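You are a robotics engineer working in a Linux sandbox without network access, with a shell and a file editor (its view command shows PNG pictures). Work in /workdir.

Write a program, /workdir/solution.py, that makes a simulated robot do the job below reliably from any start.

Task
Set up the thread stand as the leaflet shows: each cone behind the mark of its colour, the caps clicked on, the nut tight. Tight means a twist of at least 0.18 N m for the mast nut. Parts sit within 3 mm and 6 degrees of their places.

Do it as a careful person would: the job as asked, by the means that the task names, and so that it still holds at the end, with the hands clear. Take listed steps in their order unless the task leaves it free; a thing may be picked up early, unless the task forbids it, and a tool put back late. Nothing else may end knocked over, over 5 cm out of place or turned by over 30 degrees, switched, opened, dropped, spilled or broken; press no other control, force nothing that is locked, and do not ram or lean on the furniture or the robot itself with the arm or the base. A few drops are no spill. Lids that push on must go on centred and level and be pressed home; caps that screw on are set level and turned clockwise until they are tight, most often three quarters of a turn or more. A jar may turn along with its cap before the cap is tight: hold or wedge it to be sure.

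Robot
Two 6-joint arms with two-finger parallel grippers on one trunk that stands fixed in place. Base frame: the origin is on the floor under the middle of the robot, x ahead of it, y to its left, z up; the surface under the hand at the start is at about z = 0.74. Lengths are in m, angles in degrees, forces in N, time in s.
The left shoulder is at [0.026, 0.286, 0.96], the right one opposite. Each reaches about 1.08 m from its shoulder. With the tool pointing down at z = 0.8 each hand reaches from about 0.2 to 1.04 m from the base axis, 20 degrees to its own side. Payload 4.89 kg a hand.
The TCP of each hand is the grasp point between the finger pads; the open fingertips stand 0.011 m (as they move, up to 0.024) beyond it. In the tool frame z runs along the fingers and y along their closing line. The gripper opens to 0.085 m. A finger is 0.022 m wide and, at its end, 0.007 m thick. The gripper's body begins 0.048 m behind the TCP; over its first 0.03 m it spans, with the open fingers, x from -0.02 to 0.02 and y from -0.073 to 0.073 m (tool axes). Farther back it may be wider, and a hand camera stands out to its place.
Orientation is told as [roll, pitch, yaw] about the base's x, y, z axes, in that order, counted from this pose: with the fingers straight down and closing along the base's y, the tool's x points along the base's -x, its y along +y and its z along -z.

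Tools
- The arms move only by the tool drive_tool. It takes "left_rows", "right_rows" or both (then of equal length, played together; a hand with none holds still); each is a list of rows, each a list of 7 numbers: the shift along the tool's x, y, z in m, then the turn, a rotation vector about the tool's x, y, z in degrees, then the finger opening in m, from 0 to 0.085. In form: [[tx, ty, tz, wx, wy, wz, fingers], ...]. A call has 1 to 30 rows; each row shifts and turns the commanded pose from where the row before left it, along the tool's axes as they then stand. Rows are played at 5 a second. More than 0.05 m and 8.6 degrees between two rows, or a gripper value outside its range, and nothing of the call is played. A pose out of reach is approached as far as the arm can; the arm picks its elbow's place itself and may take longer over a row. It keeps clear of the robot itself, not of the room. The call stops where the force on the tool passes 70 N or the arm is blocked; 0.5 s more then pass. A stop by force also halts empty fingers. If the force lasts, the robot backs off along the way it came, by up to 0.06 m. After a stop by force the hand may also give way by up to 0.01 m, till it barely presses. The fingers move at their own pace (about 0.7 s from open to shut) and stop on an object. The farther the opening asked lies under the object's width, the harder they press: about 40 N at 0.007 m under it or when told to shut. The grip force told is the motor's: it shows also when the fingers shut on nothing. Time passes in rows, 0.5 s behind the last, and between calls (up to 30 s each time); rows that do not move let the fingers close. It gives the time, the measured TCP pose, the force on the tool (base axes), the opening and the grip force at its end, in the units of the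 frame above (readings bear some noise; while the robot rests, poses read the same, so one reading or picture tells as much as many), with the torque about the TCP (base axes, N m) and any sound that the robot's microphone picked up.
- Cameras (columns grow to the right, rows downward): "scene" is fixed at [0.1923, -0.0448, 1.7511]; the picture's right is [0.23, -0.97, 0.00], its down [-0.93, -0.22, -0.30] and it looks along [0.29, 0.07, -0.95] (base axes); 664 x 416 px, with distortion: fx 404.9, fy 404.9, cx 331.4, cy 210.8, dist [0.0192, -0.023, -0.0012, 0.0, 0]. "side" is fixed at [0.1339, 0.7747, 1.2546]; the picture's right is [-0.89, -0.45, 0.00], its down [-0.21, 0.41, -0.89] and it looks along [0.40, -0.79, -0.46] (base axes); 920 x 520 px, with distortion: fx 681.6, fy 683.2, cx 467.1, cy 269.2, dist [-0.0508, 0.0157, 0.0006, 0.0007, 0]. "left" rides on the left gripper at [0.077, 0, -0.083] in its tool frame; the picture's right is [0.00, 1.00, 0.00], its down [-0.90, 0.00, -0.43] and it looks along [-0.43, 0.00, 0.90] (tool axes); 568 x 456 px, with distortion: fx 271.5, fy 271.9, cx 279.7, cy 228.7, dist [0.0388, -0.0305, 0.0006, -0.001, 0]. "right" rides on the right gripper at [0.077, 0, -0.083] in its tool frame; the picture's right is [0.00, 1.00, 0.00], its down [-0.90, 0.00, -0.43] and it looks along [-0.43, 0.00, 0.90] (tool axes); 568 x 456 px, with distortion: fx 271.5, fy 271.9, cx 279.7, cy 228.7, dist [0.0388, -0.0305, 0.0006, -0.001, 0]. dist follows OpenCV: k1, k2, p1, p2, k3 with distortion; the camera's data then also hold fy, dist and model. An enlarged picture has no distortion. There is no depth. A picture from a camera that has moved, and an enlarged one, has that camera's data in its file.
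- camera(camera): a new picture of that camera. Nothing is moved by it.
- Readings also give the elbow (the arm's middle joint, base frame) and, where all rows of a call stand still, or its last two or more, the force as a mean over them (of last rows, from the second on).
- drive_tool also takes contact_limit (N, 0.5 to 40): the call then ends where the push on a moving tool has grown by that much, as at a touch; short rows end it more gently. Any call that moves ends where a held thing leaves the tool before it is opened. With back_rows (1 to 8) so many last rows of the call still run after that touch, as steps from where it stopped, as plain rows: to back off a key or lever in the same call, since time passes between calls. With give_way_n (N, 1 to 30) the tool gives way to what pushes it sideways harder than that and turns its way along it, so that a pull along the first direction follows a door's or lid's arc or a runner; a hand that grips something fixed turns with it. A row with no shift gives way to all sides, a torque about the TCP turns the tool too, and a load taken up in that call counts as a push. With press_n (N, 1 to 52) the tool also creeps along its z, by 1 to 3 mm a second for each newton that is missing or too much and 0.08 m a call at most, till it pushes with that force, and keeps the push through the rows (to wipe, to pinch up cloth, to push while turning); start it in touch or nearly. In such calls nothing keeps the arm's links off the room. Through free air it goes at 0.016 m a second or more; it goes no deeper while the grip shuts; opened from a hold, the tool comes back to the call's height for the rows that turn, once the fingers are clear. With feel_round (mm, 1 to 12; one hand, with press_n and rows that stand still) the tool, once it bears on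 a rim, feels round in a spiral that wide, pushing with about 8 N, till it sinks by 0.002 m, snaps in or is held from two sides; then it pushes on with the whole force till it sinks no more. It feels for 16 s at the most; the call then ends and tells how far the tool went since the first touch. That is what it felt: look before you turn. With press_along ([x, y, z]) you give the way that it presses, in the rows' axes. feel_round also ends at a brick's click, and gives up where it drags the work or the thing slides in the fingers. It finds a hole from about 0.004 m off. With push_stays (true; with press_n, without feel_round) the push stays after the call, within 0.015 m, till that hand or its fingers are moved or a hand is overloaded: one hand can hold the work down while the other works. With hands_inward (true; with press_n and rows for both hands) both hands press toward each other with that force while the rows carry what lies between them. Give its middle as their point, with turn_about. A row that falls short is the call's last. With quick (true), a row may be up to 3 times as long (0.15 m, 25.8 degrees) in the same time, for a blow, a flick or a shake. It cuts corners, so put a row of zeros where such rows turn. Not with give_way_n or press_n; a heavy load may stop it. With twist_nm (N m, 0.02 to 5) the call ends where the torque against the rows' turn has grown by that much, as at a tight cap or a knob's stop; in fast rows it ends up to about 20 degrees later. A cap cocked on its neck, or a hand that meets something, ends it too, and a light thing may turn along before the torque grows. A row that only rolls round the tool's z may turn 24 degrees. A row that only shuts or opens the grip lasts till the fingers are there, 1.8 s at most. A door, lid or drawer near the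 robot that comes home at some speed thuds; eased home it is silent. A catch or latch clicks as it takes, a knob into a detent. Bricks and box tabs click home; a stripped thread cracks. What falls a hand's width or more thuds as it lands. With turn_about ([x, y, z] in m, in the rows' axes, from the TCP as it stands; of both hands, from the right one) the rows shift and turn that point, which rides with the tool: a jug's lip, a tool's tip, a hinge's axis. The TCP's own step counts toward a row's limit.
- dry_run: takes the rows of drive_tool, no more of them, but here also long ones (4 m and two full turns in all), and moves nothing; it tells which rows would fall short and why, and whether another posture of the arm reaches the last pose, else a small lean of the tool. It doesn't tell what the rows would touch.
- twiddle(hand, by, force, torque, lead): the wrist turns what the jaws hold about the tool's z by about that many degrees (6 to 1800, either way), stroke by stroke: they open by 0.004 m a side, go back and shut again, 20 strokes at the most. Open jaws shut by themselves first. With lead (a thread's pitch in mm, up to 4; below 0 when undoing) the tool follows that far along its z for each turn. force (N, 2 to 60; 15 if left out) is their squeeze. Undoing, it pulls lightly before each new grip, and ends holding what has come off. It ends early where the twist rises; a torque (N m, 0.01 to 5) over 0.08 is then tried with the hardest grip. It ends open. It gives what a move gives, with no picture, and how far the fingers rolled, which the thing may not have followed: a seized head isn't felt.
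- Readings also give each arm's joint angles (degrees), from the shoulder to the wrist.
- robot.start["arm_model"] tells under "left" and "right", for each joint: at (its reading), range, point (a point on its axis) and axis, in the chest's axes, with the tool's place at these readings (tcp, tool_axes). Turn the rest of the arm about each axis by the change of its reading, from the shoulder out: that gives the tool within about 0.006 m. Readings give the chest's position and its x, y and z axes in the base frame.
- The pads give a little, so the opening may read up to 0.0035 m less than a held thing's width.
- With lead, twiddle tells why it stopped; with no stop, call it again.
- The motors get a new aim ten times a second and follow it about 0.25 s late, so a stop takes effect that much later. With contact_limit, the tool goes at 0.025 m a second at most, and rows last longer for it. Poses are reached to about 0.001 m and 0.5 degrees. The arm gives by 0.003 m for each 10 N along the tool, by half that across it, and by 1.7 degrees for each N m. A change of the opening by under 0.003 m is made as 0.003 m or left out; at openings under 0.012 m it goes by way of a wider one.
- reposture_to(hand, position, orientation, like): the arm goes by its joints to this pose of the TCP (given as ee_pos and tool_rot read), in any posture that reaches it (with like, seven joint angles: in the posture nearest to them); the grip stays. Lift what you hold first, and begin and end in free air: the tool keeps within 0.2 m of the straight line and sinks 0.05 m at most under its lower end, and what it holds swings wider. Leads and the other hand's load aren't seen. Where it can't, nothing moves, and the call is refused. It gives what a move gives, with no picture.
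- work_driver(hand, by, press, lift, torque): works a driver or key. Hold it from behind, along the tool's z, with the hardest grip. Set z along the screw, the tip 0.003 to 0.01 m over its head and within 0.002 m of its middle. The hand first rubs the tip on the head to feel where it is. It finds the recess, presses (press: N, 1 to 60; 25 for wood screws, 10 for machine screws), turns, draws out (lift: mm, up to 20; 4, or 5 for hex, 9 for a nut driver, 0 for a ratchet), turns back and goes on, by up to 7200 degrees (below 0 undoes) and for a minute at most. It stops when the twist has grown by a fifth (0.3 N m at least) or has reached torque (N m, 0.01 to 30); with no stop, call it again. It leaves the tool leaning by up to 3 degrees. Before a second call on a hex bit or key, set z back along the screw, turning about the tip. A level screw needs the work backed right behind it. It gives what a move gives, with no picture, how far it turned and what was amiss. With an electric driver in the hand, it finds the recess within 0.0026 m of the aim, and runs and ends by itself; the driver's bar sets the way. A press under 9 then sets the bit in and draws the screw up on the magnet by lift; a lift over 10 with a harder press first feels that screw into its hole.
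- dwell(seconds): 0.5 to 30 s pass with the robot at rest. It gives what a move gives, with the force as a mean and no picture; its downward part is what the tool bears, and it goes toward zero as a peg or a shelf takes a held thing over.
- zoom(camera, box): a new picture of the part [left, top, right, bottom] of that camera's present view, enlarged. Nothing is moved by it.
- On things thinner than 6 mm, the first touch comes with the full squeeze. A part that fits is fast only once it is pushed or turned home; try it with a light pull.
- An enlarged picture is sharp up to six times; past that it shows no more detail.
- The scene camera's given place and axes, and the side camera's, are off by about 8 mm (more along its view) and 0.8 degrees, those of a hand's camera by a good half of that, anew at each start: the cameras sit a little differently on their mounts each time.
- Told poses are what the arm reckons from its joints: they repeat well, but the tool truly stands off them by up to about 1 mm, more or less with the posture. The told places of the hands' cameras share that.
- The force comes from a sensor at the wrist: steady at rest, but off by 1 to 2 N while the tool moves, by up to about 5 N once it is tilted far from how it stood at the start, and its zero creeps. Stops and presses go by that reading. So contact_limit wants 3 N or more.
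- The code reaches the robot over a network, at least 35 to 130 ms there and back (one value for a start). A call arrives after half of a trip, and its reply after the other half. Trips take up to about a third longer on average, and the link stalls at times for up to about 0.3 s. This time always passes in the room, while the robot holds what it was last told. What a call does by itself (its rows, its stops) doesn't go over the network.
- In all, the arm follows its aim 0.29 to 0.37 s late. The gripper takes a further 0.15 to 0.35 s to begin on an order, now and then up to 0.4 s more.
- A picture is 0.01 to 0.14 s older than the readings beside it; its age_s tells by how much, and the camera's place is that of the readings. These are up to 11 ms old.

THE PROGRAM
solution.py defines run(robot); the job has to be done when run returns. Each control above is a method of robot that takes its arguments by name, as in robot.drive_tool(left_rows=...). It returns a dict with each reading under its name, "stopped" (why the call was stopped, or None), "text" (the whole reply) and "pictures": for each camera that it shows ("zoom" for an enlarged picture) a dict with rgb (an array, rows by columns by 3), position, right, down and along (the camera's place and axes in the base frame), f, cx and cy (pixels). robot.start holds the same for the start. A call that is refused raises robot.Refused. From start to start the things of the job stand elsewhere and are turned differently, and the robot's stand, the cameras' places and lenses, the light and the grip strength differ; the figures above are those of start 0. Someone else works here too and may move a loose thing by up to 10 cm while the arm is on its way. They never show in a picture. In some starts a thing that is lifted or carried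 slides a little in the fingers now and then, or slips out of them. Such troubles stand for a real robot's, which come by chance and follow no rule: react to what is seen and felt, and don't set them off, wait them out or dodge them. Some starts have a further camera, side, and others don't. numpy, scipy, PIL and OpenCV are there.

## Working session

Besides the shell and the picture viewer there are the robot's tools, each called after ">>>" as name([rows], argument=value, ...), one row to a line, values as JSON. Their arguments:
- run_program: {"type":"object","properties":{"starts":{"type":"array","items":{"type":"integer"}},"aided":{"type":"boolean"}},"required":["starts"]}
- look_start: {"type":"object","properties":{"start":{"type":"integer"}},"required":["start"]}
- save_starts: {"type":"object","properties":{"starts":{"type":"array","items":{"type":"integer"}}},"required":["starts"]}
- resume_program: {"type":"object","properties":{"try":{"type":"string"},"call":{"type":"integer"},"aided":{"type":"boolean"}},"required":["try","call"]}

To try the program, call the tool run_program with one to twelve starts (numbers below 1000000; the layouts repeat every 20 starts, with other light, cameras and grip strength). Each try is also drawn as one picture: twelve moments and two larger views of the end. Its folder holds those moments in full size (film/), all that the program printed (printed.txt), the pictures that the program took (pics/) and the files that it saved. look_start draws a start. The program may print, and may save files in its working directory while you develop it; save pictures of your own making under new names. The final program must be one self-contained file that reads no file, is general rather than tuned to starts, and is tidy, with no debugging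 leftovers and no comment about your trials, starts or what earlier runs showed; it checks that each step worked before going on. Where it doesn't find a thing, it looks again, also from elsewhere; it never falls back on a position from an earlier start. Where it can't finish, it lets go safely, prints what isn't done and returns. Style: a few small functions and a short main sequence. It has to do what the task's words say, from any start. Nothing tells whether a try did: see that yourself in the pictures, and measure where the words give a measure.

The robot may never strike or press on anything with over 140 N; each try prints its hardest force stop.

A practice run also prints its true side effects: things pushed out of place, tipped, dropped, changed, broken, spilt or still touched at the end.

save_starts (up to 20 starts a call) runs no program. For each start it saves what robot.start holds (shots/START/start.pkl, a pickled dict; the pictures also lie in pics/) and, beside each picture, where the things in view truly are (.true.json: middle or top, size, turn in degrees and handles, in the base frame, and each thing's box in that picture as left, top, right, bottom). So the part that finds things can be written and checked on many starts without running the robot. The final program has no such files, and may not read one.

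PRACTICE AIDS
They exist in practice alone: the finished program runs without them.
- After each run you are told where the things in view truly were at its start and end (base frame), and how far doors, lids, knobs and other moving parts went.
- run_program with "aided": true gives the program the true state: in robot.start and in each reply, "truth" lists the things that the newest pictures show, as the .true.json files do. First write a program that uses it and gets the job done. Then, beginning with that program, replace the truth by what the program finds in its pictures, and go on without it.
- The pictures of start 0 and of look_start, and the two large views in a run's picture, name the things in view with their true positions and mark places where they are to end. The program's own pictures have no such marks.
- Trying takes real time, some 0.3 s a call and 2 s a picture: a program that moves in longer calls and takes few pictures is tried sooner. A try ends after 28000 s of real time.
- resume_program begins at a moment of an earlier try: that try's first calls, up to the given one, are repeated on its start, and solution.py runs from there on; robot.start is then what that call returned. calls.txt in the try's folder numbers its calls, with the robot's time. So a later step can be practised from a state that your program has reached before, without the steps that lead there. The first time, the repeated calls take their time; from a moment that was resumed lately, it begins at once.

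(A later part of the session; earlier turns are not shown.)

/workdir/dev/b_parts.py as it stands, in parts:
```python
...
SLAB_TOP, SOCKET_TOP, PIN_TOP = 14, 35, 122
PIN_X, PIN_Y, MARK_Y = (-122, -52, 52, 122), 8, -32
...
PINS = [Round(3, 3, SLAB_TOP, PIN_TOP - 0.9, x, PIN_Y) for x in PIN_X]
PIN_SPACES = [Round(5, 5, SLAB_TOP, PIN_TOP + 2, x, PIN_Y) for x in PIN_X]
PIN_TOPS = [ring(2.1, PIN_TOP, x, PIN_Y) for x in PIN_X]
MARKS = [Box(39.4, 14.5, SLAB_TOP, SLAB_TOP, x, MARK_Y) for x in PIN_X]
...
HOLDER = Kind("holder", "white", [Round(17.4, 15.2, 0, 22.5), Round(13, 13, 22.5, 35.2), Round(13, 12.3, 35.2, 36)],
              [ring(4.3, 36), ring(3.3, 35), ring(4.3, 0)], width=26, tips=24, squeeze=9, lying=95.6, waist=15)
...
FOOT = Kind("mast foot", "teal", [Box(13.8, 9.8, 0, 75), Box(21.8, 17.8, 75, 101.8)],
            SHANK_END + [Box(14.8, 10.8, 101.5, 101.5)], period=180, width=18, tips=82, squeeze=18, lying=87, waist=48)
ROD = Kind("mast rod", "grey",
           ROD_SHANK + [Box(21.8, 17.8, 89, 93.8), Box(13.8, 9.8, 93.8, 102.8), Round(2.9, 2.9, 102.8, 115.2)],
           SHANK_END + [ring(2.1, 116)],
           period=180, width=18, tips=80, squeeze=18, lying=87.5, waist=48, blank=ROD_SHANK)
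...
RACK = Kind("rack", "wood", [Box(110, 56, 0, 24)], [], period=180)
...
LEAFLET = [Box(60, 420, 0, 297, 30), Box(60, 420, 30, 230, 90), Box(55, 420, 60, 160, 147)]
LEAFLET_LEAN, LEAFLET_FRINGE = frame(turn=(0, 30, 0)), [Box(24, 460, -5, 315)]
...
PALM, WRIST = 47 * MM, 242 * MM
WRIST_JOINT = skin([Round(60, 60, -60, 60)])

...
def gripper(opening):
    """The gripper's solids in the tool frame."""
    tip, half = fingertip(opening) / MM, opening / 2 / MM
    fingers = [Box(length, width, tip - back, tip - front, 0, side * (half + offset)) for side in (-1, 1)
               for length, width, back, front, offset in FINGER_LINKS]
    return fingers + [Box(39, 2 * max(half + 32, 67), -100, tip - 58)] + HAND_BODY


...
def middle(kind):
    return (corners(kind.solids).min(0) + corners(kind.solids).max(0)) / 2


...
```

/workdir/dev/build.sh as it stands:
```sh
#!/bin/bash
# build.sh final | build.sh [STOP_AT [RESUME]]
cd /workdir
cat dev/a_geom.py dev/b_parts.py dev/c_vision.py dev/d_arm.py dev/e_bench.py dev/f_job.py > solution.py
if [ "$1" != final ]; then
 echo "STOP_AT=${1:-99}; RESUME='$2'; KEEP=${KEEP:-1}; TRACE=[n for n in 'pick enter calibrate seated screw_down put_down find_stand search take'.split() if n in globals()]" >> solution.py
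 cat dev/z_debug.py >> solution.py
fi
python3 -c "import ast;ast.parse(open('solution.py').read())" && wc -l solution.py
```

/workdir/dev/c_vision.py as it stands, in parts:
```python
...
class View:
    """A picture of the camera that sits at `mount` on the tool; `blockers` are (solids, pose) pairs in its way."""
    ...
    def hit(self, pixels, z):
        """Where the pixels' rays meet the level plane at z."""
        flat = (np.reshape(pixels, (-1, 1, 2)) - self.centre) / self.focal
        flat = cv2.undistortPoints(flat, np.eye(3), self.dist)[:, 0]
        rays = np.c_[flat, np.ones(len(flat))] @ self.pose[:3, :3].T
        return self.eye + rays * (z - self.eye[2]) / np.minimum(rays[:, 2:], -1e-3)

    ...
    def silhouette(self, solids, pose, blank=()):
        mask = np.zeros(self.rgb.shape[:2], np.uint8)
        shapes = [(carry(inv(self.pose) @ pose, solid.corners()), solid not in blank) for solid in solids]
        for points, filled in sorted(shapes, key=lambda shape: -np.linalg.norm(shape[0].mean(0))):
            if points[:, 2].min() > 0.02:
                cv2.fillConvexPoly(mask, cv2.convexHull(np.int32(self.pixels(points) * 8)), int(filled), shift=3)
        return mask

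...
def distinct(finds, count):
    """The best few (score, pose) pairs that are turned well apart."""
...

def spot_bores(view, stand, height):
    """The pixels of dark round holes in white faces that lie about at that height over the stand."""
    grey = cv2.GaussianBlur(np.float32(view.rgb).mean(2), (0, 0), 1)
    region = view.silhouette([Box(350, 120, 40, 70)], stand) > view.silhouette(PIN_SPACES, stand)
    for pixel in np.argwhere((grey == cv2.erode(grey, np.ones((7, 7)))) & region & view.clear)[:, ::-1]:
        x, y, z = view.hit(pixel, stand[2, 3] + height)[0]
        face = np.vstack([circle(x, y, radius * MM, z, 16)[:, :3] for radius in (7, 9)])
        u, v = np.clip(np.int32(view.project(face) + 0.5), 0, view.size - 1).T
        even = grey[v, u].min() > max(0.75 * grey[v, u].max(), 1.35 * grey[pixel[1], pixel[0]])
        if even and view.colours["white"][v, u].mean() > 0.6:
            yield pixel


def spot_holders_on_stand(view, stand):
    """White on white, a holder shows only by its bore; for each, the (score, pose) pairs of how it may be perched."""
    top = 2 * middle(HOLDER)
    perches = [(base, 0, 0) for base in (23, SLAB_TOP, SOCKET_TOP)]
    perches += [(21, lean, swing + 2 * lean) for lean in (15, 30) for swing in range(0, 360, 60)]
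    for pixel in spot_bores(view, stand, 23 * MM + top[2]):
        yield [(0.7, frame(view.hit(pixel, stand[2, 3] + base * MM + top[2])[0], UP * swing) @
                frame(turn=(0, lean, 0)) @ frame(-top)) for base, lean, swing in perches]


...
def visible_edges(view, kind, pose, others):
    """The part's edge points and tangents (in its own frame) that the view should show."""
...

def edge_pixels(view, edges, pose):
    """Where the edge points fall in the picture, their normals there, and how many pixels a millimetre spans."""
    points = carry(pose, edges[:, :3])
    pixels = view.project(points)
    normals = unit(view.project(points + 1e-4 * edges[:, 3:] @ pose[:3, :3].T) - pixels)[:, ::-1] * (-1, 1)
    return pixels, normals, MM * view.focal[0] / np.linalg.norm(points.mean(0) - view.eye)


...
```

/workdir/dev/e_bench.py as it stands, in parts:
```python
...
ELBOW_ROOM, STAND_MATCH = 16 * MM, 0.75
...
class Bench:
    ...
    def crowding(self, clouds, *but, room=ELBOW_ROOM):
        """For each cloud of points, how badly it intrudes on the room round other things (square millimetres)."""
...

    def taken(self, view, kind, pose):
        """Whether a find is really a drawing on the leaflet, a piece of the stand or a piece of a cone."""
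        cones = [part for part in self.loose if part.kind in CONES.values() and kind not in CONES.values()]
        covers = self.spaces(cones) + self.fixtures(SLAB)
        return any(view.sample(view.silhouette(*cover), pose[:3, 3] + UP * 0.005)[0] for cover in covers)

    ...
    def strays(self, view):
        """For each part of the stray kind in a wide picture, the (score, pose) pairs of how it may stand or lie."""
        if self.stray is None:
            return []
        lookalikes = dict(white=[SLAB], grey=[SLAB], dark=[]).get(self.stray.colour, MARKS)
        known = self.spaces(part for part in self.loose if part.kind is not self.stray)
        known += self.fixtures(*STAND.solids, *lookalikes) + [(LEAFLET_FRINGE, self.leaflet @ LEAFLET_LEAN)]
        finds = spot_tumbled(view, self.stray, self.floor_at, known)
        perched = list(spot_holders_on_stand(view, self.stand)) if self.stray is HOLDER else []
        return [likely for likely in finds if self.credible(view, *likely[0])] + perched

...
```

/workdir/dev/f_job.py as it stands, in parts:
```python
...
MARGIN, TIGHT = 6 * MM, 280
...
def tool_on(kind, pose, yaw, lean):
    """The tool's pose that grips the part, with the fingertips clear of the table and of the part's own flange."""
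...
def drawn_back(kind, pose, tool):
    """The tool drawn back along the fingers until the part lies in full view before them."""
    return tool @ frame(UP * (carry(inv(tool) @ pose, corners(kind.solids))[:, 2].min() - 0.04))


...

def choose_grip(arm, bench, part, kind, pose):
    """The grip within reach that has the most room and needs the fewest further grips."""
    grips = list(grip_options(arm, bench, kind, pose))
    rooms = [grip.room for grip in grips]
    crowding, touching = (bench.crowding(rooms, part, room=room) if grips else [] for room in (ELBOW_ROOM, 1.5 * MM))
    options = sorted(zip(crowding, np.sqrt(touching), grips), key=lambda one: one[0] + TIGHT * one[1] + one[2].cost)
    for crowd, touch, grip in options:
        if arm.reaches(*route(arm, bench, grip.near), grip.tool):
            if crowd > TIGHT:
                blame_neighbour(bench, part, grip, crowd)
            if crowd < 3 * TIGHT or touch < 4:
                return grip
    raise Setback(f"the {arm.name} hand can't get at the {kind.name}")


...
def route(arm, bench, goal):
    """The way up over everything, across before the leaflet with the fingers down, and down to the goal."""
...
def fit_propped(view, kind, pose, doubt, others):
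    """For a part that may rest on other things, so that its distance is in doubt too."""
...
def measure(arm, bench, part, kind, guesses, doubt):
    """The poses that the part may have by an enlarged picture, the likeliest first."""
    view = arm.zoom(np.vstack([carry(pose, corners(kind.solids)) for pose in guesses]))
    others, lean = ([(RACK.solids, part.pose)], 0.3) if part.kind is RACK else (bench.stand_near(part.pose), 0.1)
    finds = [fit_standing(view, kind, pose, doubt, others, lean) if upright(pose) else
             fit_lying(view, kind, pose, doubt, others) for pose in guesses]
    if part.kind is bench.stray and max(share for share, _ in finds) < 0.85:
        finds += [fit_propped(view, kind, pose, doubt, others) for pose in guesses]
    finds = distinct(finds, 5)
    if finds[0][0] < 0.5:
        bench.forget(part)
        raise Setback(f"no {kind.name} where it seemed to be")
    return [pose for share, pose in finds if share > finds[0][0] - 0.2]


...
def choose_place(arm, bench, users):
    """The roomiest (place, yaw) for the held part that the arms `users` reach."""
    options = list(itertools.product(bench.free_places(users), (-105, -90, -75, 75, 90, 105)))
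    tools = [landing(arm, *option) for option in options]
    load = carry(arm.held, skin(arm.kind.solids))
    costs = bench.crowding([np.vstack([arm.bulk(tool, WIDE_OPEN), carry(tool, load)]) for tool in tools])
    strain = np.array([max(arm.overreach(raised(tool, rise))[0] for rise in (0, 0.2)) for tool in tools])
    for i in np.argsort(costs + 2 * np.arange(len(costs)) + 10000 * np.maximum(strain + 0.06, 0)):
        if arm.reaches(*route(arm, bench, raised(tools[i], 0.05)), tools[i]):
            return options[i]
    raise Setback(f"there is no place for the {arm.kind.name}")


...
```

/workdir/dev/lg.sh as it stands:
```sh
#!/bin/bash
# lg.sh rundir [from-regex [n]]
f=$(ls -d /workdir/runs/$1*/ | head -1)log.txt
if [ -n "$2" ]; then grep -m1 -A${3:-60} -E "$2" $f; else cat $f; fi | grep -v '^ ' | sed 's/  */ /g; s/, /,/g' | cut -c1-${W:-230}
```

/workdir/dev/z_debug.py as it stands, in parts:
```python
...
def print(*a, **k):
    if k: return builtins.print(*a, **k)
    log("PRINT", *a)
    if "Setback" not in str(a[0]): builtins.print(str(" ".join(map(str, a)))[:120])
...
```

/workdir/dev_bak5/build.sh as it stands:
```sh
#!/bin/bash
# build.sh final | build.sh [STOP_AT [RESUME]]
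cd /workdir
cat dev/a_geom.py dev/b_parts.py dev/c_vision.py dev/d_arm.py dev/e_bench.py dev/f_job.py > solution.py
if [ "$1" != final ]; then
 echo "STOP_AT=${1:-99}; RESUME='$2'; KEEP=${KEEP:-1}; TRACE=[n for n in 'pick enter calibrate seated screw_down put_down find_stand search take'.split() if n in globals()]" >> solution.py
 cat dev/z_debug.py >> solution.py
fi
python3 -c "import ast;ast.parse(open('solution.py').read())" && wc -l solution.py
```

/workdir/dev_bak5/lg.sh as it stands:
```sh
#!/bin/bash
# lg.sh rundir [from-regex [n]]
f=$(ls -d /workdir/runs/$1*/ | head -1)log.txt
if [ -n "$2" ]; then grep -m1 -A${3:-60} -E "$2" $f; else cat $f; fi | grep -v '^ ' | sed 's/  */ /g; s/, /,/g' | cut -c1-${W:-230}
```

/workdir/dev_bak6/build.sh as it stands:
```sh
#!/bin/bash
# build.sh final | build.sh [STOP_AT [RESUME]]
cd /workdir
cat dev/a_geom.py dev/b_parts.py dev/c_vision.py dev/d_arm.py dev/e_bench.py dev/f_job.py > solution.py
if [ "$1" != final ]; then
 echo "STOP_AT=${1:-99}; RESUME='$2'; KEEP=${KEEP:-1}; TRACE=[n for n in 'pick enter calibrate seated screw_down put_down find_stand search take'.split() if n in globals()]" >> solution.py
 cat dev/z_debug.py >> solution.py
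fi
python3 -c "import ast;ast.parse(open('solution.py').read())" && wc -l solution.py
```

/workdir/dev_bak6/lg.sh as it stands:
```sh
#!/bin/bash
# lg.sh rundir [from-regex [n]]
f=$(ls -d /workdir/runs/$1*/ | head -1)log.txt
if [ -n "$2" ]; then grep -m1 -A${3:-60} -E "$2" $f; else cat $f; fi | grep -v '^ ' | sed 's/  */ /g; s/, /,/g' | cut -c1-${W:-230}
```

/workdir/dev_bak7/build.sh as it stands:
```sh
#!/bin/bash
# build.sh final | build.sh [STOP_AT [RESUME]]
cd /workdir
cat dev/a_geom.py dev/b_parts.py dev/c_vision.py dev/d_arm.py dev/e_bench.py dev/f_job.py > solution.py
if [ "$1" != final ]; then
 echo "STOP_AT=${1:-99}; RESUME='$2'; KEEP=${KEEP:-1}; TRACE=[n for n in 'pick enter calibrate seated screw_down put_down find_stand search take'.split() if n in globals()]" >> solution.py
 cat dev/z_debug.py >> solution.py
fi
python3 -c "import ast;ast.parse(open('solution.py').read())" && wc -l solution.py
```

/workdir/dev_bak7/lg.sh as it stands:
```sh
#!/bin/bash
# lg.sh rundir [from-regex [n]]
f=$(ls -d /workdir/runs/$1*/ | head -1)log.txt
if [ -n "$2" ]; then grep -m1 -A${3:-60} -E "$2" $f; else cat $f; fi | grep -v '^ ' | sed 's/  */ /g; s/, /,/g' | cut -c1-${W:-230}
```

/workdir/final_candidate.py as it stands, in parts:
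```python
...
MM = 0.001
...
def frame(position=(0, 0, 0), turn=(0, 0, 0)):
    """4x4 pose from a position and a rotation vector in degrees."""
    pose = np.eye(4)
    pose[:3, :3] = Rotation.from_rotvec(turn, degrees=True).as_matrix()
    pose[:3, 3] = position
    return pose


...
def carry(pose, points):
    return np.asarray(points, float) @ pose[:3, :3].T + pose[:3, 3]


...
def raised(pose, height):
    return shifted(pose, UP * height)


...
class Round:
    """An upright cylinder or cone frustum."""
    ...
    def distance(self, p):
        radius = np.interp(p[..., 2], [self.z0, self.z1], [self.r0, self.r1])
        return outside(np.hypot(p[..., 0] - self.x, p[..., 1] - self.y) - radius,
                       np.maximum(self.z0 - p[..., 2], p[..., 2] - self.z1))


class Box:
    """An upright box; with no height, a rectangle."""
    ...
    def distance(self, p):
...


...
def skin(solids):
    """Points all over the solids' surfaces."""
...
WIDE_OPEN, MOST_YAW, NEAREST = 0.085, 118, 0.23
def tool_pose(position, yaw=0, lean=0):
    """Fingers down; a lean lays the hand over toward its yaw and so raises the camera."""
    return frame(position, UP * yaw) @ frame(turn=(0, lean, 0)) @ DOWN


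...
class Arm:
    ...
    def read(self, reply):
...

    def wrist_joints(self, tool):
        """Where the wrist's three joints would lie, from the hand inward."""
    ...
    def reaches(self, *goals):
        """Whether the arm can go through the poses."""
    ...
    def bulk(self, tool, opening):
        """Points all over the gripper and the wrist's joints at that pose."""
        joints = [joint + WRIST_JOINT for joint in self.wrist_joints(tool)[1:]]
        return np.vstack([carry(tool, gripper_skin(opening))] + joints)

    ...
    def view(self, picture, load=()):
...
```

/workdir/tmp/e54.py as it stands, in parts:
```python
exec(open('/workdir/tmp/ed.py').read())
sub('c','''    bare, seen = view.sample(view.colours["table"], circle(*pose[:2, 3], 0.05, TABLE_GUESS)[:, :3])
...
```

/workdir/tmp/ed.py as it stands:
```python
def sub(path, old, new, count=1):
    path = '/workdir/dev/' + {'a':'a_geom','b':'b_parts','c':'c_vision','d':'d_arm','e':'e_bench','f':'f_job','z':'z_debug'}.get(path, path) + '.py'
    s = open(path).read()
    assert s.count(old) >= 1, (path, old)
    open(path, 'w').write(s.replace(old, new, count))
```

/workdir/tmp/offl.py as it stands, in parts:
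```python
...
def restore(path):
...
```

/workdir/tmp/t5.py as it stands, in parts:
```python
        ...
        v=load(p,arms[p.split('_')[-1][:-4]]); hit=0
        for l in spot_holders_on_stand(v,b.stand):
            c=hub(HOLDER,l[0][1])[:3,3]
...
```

View /workdir/tmp/m.png

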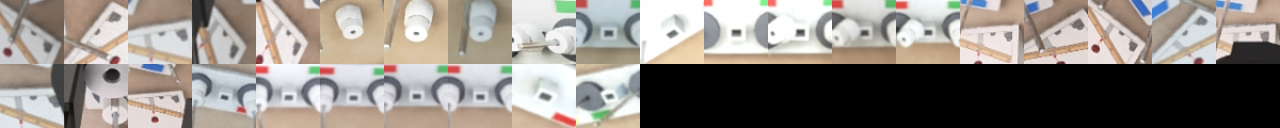

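```bash
cd /workdir; python3 - <<'E'
exec(open('/workdir/tmp/ed.py').read())
sub('c', '''def spot_bores(view, stand, height):
    """The pixels of dark round holes in white faces that lie about at that height over the stand."""
    grey = cv2.GaussianBlur(np.float32(view.rgb).mean(2), (0, 0), 1)
    region = view.silhouette([Box(350, 120, 40, 70)], stand) > view.silhouette(PIN_SPACES, stand)
    for pixel in np.argwhere((grey == cv2.erode(grey, np.ones((7, 7)))) & region & view.clear)[:, ::-1]:
        x, y, z = view.hit(pixel, stand[2, 3] + height)[0]
''', '''def spot_bores(view, region, level):
    """The pixels, within the region, of dark round holes in white faces that lie about on that level."""
    grey = cv2.GaussianBlur(np.float32(view.rgb).mean(2), (0, 0), 1)
    for pixel in np.argwhere((grey == cv2.erode(grey, np.ones((7, 7)))) & region & view.clear)[:, ::-1]:
        x, y, z = view.hit(pixel, level)[0]
''')
sub('c', '''def spot_holders_on_stand(view, stand):''', '''def spot_perched(view, stand, leaflet):''')
sub('c', '''    """White on white, a holder shows only by its bore; for each, the (score, pose) pairs of how it may be perched."""
    top = 2 * middle(HOLDER)
''', '''    """For each holder that has fallen on the stand, white on white, the (score, pose) pairs that its bore allows."""
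    top = 2 * middle(HOLDER)
    speckled = view.silhouette(STAND_SPECKS, stand) + view.silhouette(LEAFLET, leaflet @ LEAFLET_LEAN)
    region = view.silhouette([Box(350, 120, 40, 70)], stand) > speckled
''')
sub('c', "spot_bores(view, stand, 23 * MM + top[2])", "spot_bores(view, region, stand[2, 3] + 23 * MM + top[2])")
sub('b', '''PIN_SPACES = [Round(5, 5, SLAB_TOP, PIN_TOP + 2, x, PIN_Y) for x in PIN_X]
''', '''STAND_SPECKS = [Round(5, 5, SLAB_TOP, PIN_TOP + 2, x, PIN_Y) for x in PIN_X] + [Box(11, 8, 32, SOCKET_TOP, 0, PIN_Y)]
''')
sub('e', "list(spot_holders_on_stand(view, self.stand))", "list(spot_perched(view, self.stand, self.leaflet))")
E
sed -i 's/spot_holders_on_stand(v,b.stand)/spot_perched(v,b.stand,b.leaflet)/' tmp/t5.py; python3 tmp/t5.py
F='s/loose:.*//; s/.name.: //; s/.size.*.tilt./tilt/; s/.foot.*//'
echo 165; grep -h "DROP\|measured\|SETBACK\|put_down\|grip \[" runs/049_start165/log.txt | sed "$F" | awk -F'[[|]' '$2>235 && $2<340' | cut -c1-170;  W=200 dev/lg.sh 049_start165 "put_down" 22 | grep -v "off goal"
echo 108; grep -h "DROP\|measured\|SETBACK\|put_down\|grip \[" runs/049_start108/log.txt | sed "$F" | awk -F'[[|]' '$2>600 && $2<900' | cut -c1-170
```

```text
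123 00110101100011011110 other 2
144 11011100111101110011 other 4
165 10010100110001110011 other 0
131 10101000002001020111 other 0
152 01011110110101101011 other 1
118 11111000110101100011 other 0
101 00000000000000000000 other 0
108 00000000000000000000 other 0
165
[248|473s] measured holder 15 hub [703.2  13.7 759. ] tilt 94.6 head 102.9 TRUE {'cone holder', 'centre': [0.704, 0.013, 0.756], tilt: 95, 
[249|475s] grip [-77.11 -40.     0.05] crowd 1 2.4s
[251|479s] measured holder 2 hub [703.3  14.7 757. ] tilt 95.7 head 102.4 TRUE {'cone holder', 'centre': [0.704, 0.013, 0.756], tilt: 95, 
[254|482s] > put_down right  
[262|501s]    drive r 1 {'contact_limit': 4} t 485.7 [0.4523, 0.3746, 0.7811] [0.7, 56.7, -104.1] F [-0.5, -0.5, -1.4] gap 0.0333 21.6 Tq [0.09, -0.08, -0.09] STOP the ri
[262|501s] SETBACK something lies under the holder
[264|503s] > put_down right  
[267|509s]    drive r 10  t 493.4 [0.4781, 0.4238, 0.8263] [-0.1, 56.2, -75.1] F [-0.5, -1.1, 0.0] gap 0.0333 22.0 Tq [0.04, -0.04, -0.13] STOP the right forearm leant on
[267|509s] SETBACK the right arm was held up
[271|520s] > put_down right  
[275|531s]    drive r 3  t 513.3 [0.4208, 0.3987, 0.8485] [0.2, 56.1, -75.0] F [-1.1, -1.1, -0.2] gap 0.0333 21.8 Tq [0.08, -0.08, -0.21] STOP the right forearm leant on 
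[275|531s] SETBACK the right arm was held up
[277|538s] > put_down right  
[280|547s]    drive r 25  t 524.5 [0.5263, 0.4181, 0.8412] [0.2, 56.0, -89.8] F [-0.6, -0.6, -1.1] gap 0.0333 22.2 Tq [0.11, -0.03, -0.12] STOP the right forearm leant on
[280|547s] SETBACK the right arm was held up
[282|549s] > put_down right  
[295|586s] measured holder 15 hub [441.2 267.  758.6] tilt 0.0 head -82.2 TRUE {'cone holder', 'centre': [0.442, 0.267, 0.758], tilt: 0, 
[296|589s] grip [0.1  0.   0.04] crowd 0 2.9s
[298|594s] measured holder 3 hub [441.8 266.9 759. ] tilt 0.0 head -28.4 TRUE {'cone holder', 'centre': [0.442, 0.267, 0.758], tilt: 0, 
[314|620s] measured holder 1 hub [351.3 218.  758.6] tilt 0.0 head -82.3 TRUE {'cone holder', 'centre': [0.352, 0.218, 0.758], tilt: 0, 
[315|621s] grip [0.1  0.   0.04] crowd 0 0.6s
[317|623s] measured holder 1 hub [351.5 218.  759.2] tilt 0.0 head -35.9 TRUE {'cone holder', 'centre': [0.352, 0.218, 0.758], tilt: 0, 
[333|650s] measured holder 1 hub [396.  325.9 758.7] tilt 0.0 head -73.8 TRUE {'cone holder', 'centre': [0.396, 0.326, 0.758], tilt: 0, 
[334|650s] grip [0.   0.   0.04] crowd 0 0.5s
[336|652s] measured holder 1 hub [396.3 326.1 759. ] tilt 0.0 head -19.2 TRUE {'cone holder', 'centre': [0.396, 0.326, 0.758], tilt: 0, 
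[115|233s] > put_down left 
[117|235s] drive l 3 t 220.8 [0.5231,0.0609,0.8206] [-0.3,-0.1,-89.5] F [-0.7,-0.2,-0.2] gap 0.0484 10.7 Tq [0.04,-0.1,0.01] 
[118|241s] drive l 30 t 227.6 [0.4076,0.4505,0.9309] [-0.2,6.5,104.6] F [-0.2,-0.1,-0.1] gap 0.0484 10.1 Tq [0.02,-0.02,-0.01] 
[119|244s] drive l 10 t 230.3 [0.4079,0.4507,0.8148] [0.1,40.0,105.2] F [-0.8,0.7,-1.2] gap 0.0484 9.7 Tq [-0.13,-0.05,0.06] 
[120|245s] fit cushion share 0.86 (410.6,441.3,797.0|[ 0.1 -0. 105.2]) d (0.7,-0.2,0.0|[-0. 0.1 0. ])
[120|245s] fit cushion share 0.86 (410.6,441.3,797.0|[ -0.1 0. 105.2]) d (0.7,-0.2,0.0|[-0.1 0.2 0.1])
[120|245s] fit cushion share 0.86 (410.6,441.3,797.0|[ -0.1 -0.2 105.4]) d (0.7,-0.2,0.0|[-0.3 0.1 0.2])
[121|247s] drive l 3 t 232.0 [0.4101,0.4515,0.7883] [-0.6,40.1,104.7] F [-1.0,0.5,-1.3] gap 0.0484 10.1 Tq [-0.11,-0.07,0.1] 
[122|249s] drive l 1 {'contact_limit': 4} t 234.1 [0.4087,0.4507,0.7634] [0.0,40.0,105.1] F [-0.5,0.7,-1.0] gap 0.0484 10.8 Tq [-0.12,-0.06,0.08] STOP stopped in row 1 (left hand): the force on the to
[123|250s] drive l 1 t 235.4 [0.4087,0.4507,0.7634] [0.0,40.0,105.1] F [-1.1,0.5,-1.0] gap 0.0661 0.0 Tq [-0.08,-0.08,0.11] 
[124|251s] drive l 6 t 237.4 [0.4088,0.4514,0.9221] [0.0,40.0,105.1] F [-0.9,0.4,-1.4] gap 0.0661 0.1 Tq [-0.13,-0.05,0.09] 
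[124|251s] > take cushion
[124|251s] > pick left cushion cushion
[125|253s] drive l 18 t 241.7 [0.4116,0.4414,0.9298] [0.0,0.1,-0.1] F [-0.5,0.0,0.4] gap 0.0851 0.1 Tq [0.03,-0.06,-0.01] 
[127|265s] hyp 0.96 tilt 0 head -145
[127|265s] fit cushion share 0.96 (411.3,441.7,740.5|[ 0. -0. -0.]) d (0.5,-0.6,0.5|[ 0. -0. -0.])
[127|265s] hyp 0.96 tilt 0 head -143
[127|265s] hyp 0.98 tilt 0 head -167
[127|265s] fit cushion share 0.98 (411.3,441.7,740.4|[ -0. -0. 174.5]) d (-0.1,0.7,0.4|[-0. 0. -0.])
108
[604|1178s] measured cap 1 hub [ 409.  -263.2  749.4] tilt 0.0 head 168.2 TRUE {'thread guide bar', 'centre': [0.416, -0.08, 0.745], tilt: 0, 
[605|1179s] grip [0.1  0.   0.03] crowd 0 0.5s
[607|1181s] measured cap 1 hub [ 409.  -263.4  749.6] tilt 0.1 head 175.8 TRUE {'thread guide bar', 'centre': [0.416, -0.08, 0.745], tilt: 0, 
[611|1188s] DROP cap (80.3,3.7,142.8|[   0.2   -0.3 -179.9])
[645|1243s] measured cap 1 hub [609.  -78.3 770.3] tilt 94.9 head -114.3 TRUE {'cone cushion', 'centre': [0.614, -0.099, 0.758], tilt: 0, 
[660|1246s] SETBACK the right hand can't get at the cap
[692|1294s] SETBACK no cap where it seemed to be
[723|1342s] SETBACK no cap where it seemed to be
[755|1404s] SETBACK no cap where it seemed to be
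[786|1472s] measured cap 14 hub [592.2  30.  769.7] tilt 99.7 head 78.0 TRUE {'cone holder', 'centre': [0.59, 0.002, 0.781], tilt: 0, 
[796|1478s] SETBACK a cap is in the way
[799|1486s] SETBACK no cap where it seemed to be
[830|1556s] measured cap 14 hub [593.8  24.3 760.1] tilt 102.0 head 75.2 TRUE {'cone cushion', 'centre': [0.591, 0.002, 0.758], tilt: 0, 
[844|1563s] SETBACK the right hand can't get at the cap
[876|1623s] SETBACK no cap where it seemed to be
```

```bash
cd /workdir; grep -h "leant on" runs/049_start165/log.txt | sed 's/.*STOP//' | cut -c1-260 | head -3; grep -h "^\[262|" runs/049_start165/log.txt | sed 's/.*STOP//' | cut -c1-260; grep -c "leant on" runs/04*/log.txt runs/03[2-9]*/log.txt | grep -v ":0"; python3 - <<'E'
from PIL import Image
import glob
a=[Image.open(f'runs/049_start108/f{n}cap.jpg').resize((320,257)) for n in (645,692,786,830)]
f=sorted(glob.glob('runs/049_start165/film/*')); print([x.split('/')[-1] for x in f])
W=Image.new('RGB',(1280,257+400))
for i,m in enumerate(a): W.paste(m,(i*320,0))
W.paste(Image.open(f[5]).resize((640,400)),(0,257)); W.paste(Image.open(sorted(glob.glob('runs/049_start108/film/*'))[-1]).resize((640,400)),(640,257))
W.save('tmp/m.png')
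E
```

```text
 the right forearm leant on something, up to 80 N / hardest press of base, trunk or arm so far: 79 N / stops so far: 1 / stopped in row 1 (right hand): the arm was blocked (forearm on something outside); the commanded pose is now the measured one
 the right forearm leant on something, up to 42 N / hardest press of base, trunk or arm so far: 79 N / stops so far: 2 / stopped in row 10 (right hand): the arm was blocked; the commanded pose is now the measured one
[268|512s]    drive l 3  t 494.7 [0.4211, 0.4803, 1.0984] [-0.3, -0.2, -0.4] F [-0.5, 0.1, 0.3] gap 0.0848 0.1 Tq [-0.01, -0.07, 0.0]  the right forearm leant on something, up to 6 N / hardest press of base, trunk or arm so far: 79 N / stops so far: 2
 the right forearm leant on something, up to 80 N / hardest press of base, trunk or arm so far: 79 N / stops so far: 1 / stopped in row 1 (right hand): the arm was blocked (forearm on something outside); the commanded pose is now the measured one
[262|501s] SETBACK something lies under the holder
[262|501s] PRINT Setback: something lies under the holder
runs/049_start165/log.txt:8
runs/032_start77/log.txt:1
['00_0s.png', '01_35s.png', '02_72s.png', '03_135s.png', '04_203s.png', '05_286s.png', '06_403s.png', '07_555s.png', '08_725s.png', '09_895s.png', '10_1049s.png', '11_1209s.png']
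```

View /workdir/tmp/m.png

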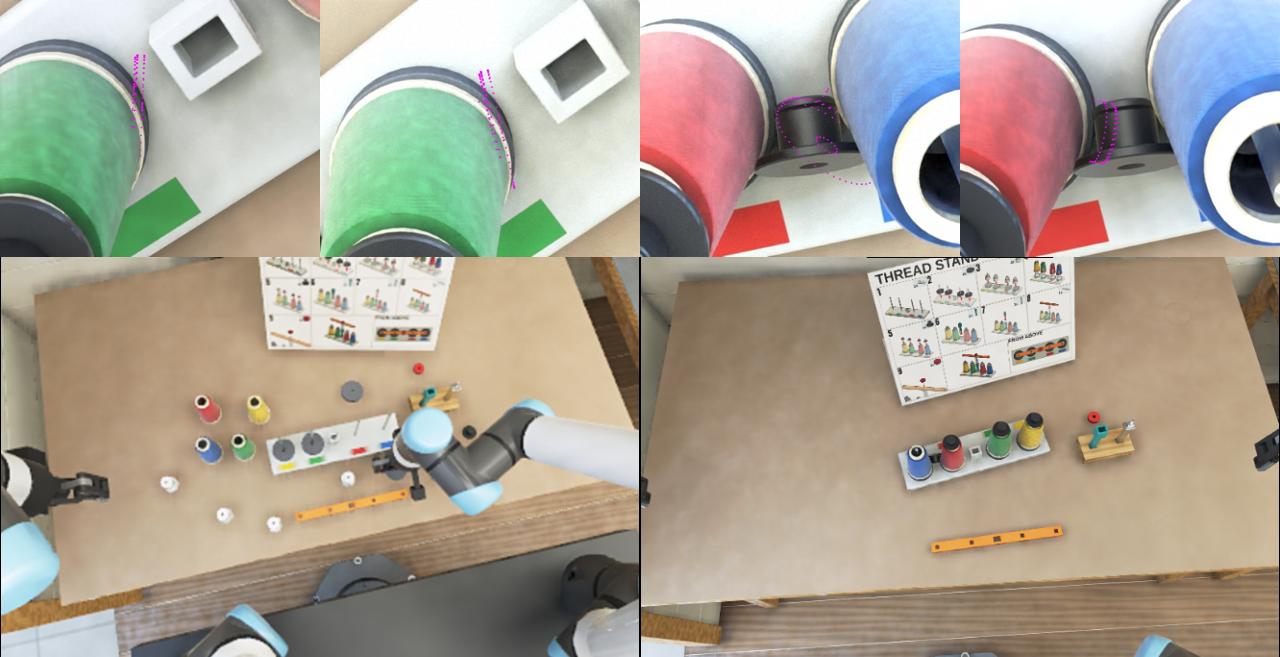

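```bash
cd /workdir; grep -n "WRIST_JOINT" dev/[a-f]_*.py; python3 - <<'E'
exec(open('/workdir/tmp/ed.py').read())
sub('b', "WRIST_JOINT = skin([Round(60, 60, -60, 60)])", "WRIST_JOINT = [Round(60, 60, -60, 60)]\nJOINT_SKIN = skin(WRIST_JOINT)")
sub('d', "joint + WRIST_JOINT for", "joint + JOINT_SKIN for")
sub('f', '''def choose_grip(arm, bench, part, kind, pose):''', '''def attainable(arm, bench, near, tool):
    """Whether the arm can go to `near` and on to the tool's pose, with its wrist clear of the pins."""
    pins = carry(bench.stand, skin(PINS))
    joints = [frame(joint) for pose in (near, tool) for joint in arm.wrist_joints(pose)[1:]]
    clear = all(distance(WRIST_JOINT, joint, pins).min() > 3 * MM for joint in joints)
    return clear and arm.reaches(*route(arm, bench, near), tool)


def choose_grip(arm, bench, part, kind, pose):''')
sub('f', "if arm.reaches(*route(arm, bench, grip.near), grip.tool):", "if attainable(arm, bench, grip.near, grip.tool):")
sub('f', "if arm.reaches(*route(arm, bench, raised(tools[i], 0.05)), tools[i]):", "if attainable(arm, bench, raised(tools[i], 0.05), tools[i]):")
sub('f', '''    costs = bench.crowding([np.vstack([arm.bulk(tool, WIDE_OPEN), carry(tool, load)]) for tool in tools])
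''', '''    rooms = [np.vstack([arm.bulk(tool, WIDE_OPEN), carry(tool, load)]) for tool in tools]
    costs = bench.crowding(rooms) + TIGHT * bench.touching(rooms)
''')
sub('f', '''    crowding, touching = (bench.crowding(rooms, part, room=room) if grips else [] for room in (ELBOW_ROOM, 1.5 * MM))
    options = sorted(zip(crowding, np.sqrt(touching), grips), key=lambda one: one[0] + TIGHT * one[1] + one[2].cost)
    for crowd, touch, grip in options:
''', '''    options = zip(bench.crowding(rooms, part), bench.touching(rooms, part), grips) if grips else []
    for crowd, touch, grip in sorted(options, key=lambda one: one[0] + TIGHT * one[1] + one[2].cost):
''')
sub('e', '''    def taken(self, view, kind, pose):''', '''    def touching(self, clouds, *but):
        """For each cloud of points, about how many millimetres it reaches into other things."""
        return np.sqrt(self.crowding(clouds, *but, room=1.5 * MM))

    def taken(self, view, kind, pose):''')
sub('f', '''        finds += [fit_propped(view, kind, pose, doubt, others) for pose in guesses]
    finds = distinct(finds, 5)
''', '''        finds += [fit_propped(view, kind, pose, doubt, others) for pose in guesses]
    finds = distinct([(share * min(1, 2 * exposed(view, kind, pose, others)), pose) for share, pose in finds], 5)
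''')
sub('c', '''def edge_pixels(view, edges, pose):''', '''def exposed(view, kind, pose, others):
    """The share of the part's edges that the other things leave in sight."""
    return len(visible_edges(view, kind, pose, others)) / max(len(visible_edges(view, kind, pose, ())), 1)


def edge_pixels(view, edges, pose):''')
E
grep -n "skin(" dev/[a-f]_*.py | head -20; python3 - <<'E'
exec(open('/workdir/tmp/offl.py').read())
p=skin(PINS); print(len(p), np.unique((p[:,2]*1000).round())[:30])
# exposure of the mast's parts in the rack, from above and near
import os
arms,b=restore('runs/049_start108/state15.pkl'); rack=[p for p in b.loose if p.kind is RACK][0]; arm=arms['right']
for kind in (FOOT,ROD):
  for side in (-1,1):
    pose=rack.pose@frame([side*.03,0,.004])
    for yaw in (0,90,-90):
      for tool in (tool_pose([*rack.pose[:2,3],0.93],yaw), drawn_back(kind,pose,tool_on(kind,pose,yaw,0))):
        v=View.__new__(View); v.__dict__.update(arm.lens.__dict__); v.pose=tool@arm.mount; v.blockers=[(gripper(.03),tool)]
        print(round(exposed(v,kind,pose,[(RACK.solids,rack.pose)]),2),end=' ')
E
```

```text
dev/b_parts.py:80:WRIST_JOINT = skin([Round(60, 60, -60, 60)])
dev/d_arm.py:80:        joints = [joint + WRIST_JOINT for joint in self.wrist_joints(tool)[1:]]
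dev/a_geom.py:180:def skin(solids):
dev/b_parts.py:81:JOINT_SKIN = skin(WRIST_JOINT)
dev/b_parts.py:98:def gripper_skin(opening):
dev/b_parts.py:99:    return skin(gripper(opening))
dev/d_arm.py:81:        return np.vstack([carry(tool, gripper_skin(opening))] + joints)
dev/e_bench.py:23:    return distance(a.kind.solids, a.pose, carry(b.pose, skin(b.kind.solids))).min() < -3.5 * MM
dev/e_bench.py:131:        body = carry(pose, skin(self.stray.solids))
dev/f_job.py:91:        room = np.vstack([arm.bulk(tool, opening), arm.bulk(near, opening), carry(tool, gripper_skin(kind.width * MM))])
dev/f_job.py:98:    pins = carry(bench.stand, skin(PINS))
dev/f_job.py:295:    load = carry(arm.held, skin(arm.kind.solids))
dev/f_job.py:362:    hand = gripper_skin(arm.kind.width * MM + 2 * MARGIN)
588 [ 14.  19.  24.  29.  33.  38.  43.  48.  53.  58.  63.  68.  72.  77.  82.  87.  92.  97. 102. 106. 111. 116. 121.]
0.7 0.7 0.72 0.69 0.7 0.69 0.69 0.7 0.7 0.69 0.72 0.69 0.76 0.76 0.77 0.76 0.76 0.76 0.76 0.76 0.76 0.76 0.77 0.76 
```

```bash
cd /workdir; grep -h "measured cushion" runs/049*/log.txt | grep -o "tilt [0-9.]* \|'tilt': [0-9]*" | paste - - | awk '$2>3' | tr '\t\n' ' ;'; echo; KEEP=0 dev/build.sh 8; echo "DROPS=lambda r: [4,5,6,7]" >> solution.py; cat tmp/hook2.py >> solution.py
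```

```text
tilt 43.5  'tilt': 43;tilt 43.2  'tilt': 43;tilt 47.4  'tilt': 47;tilt 46.0  'tilt': 47;tilt 90.0  'tilt': 90;tilt 90.1  'tilt': 90;tilt 16.8  'tilt': 162;tilt 18.0  'tilt': 162;tilt 42.4  'tilt': 43;tilt 42.2  'tilt': 43;tilt 44.3  'tilt': 44;tilt 44.3  'tilt': 44;tilt 40.8  'tilt': 41;tilt 40.1  'tilt': 41;
1986 solution.py
```

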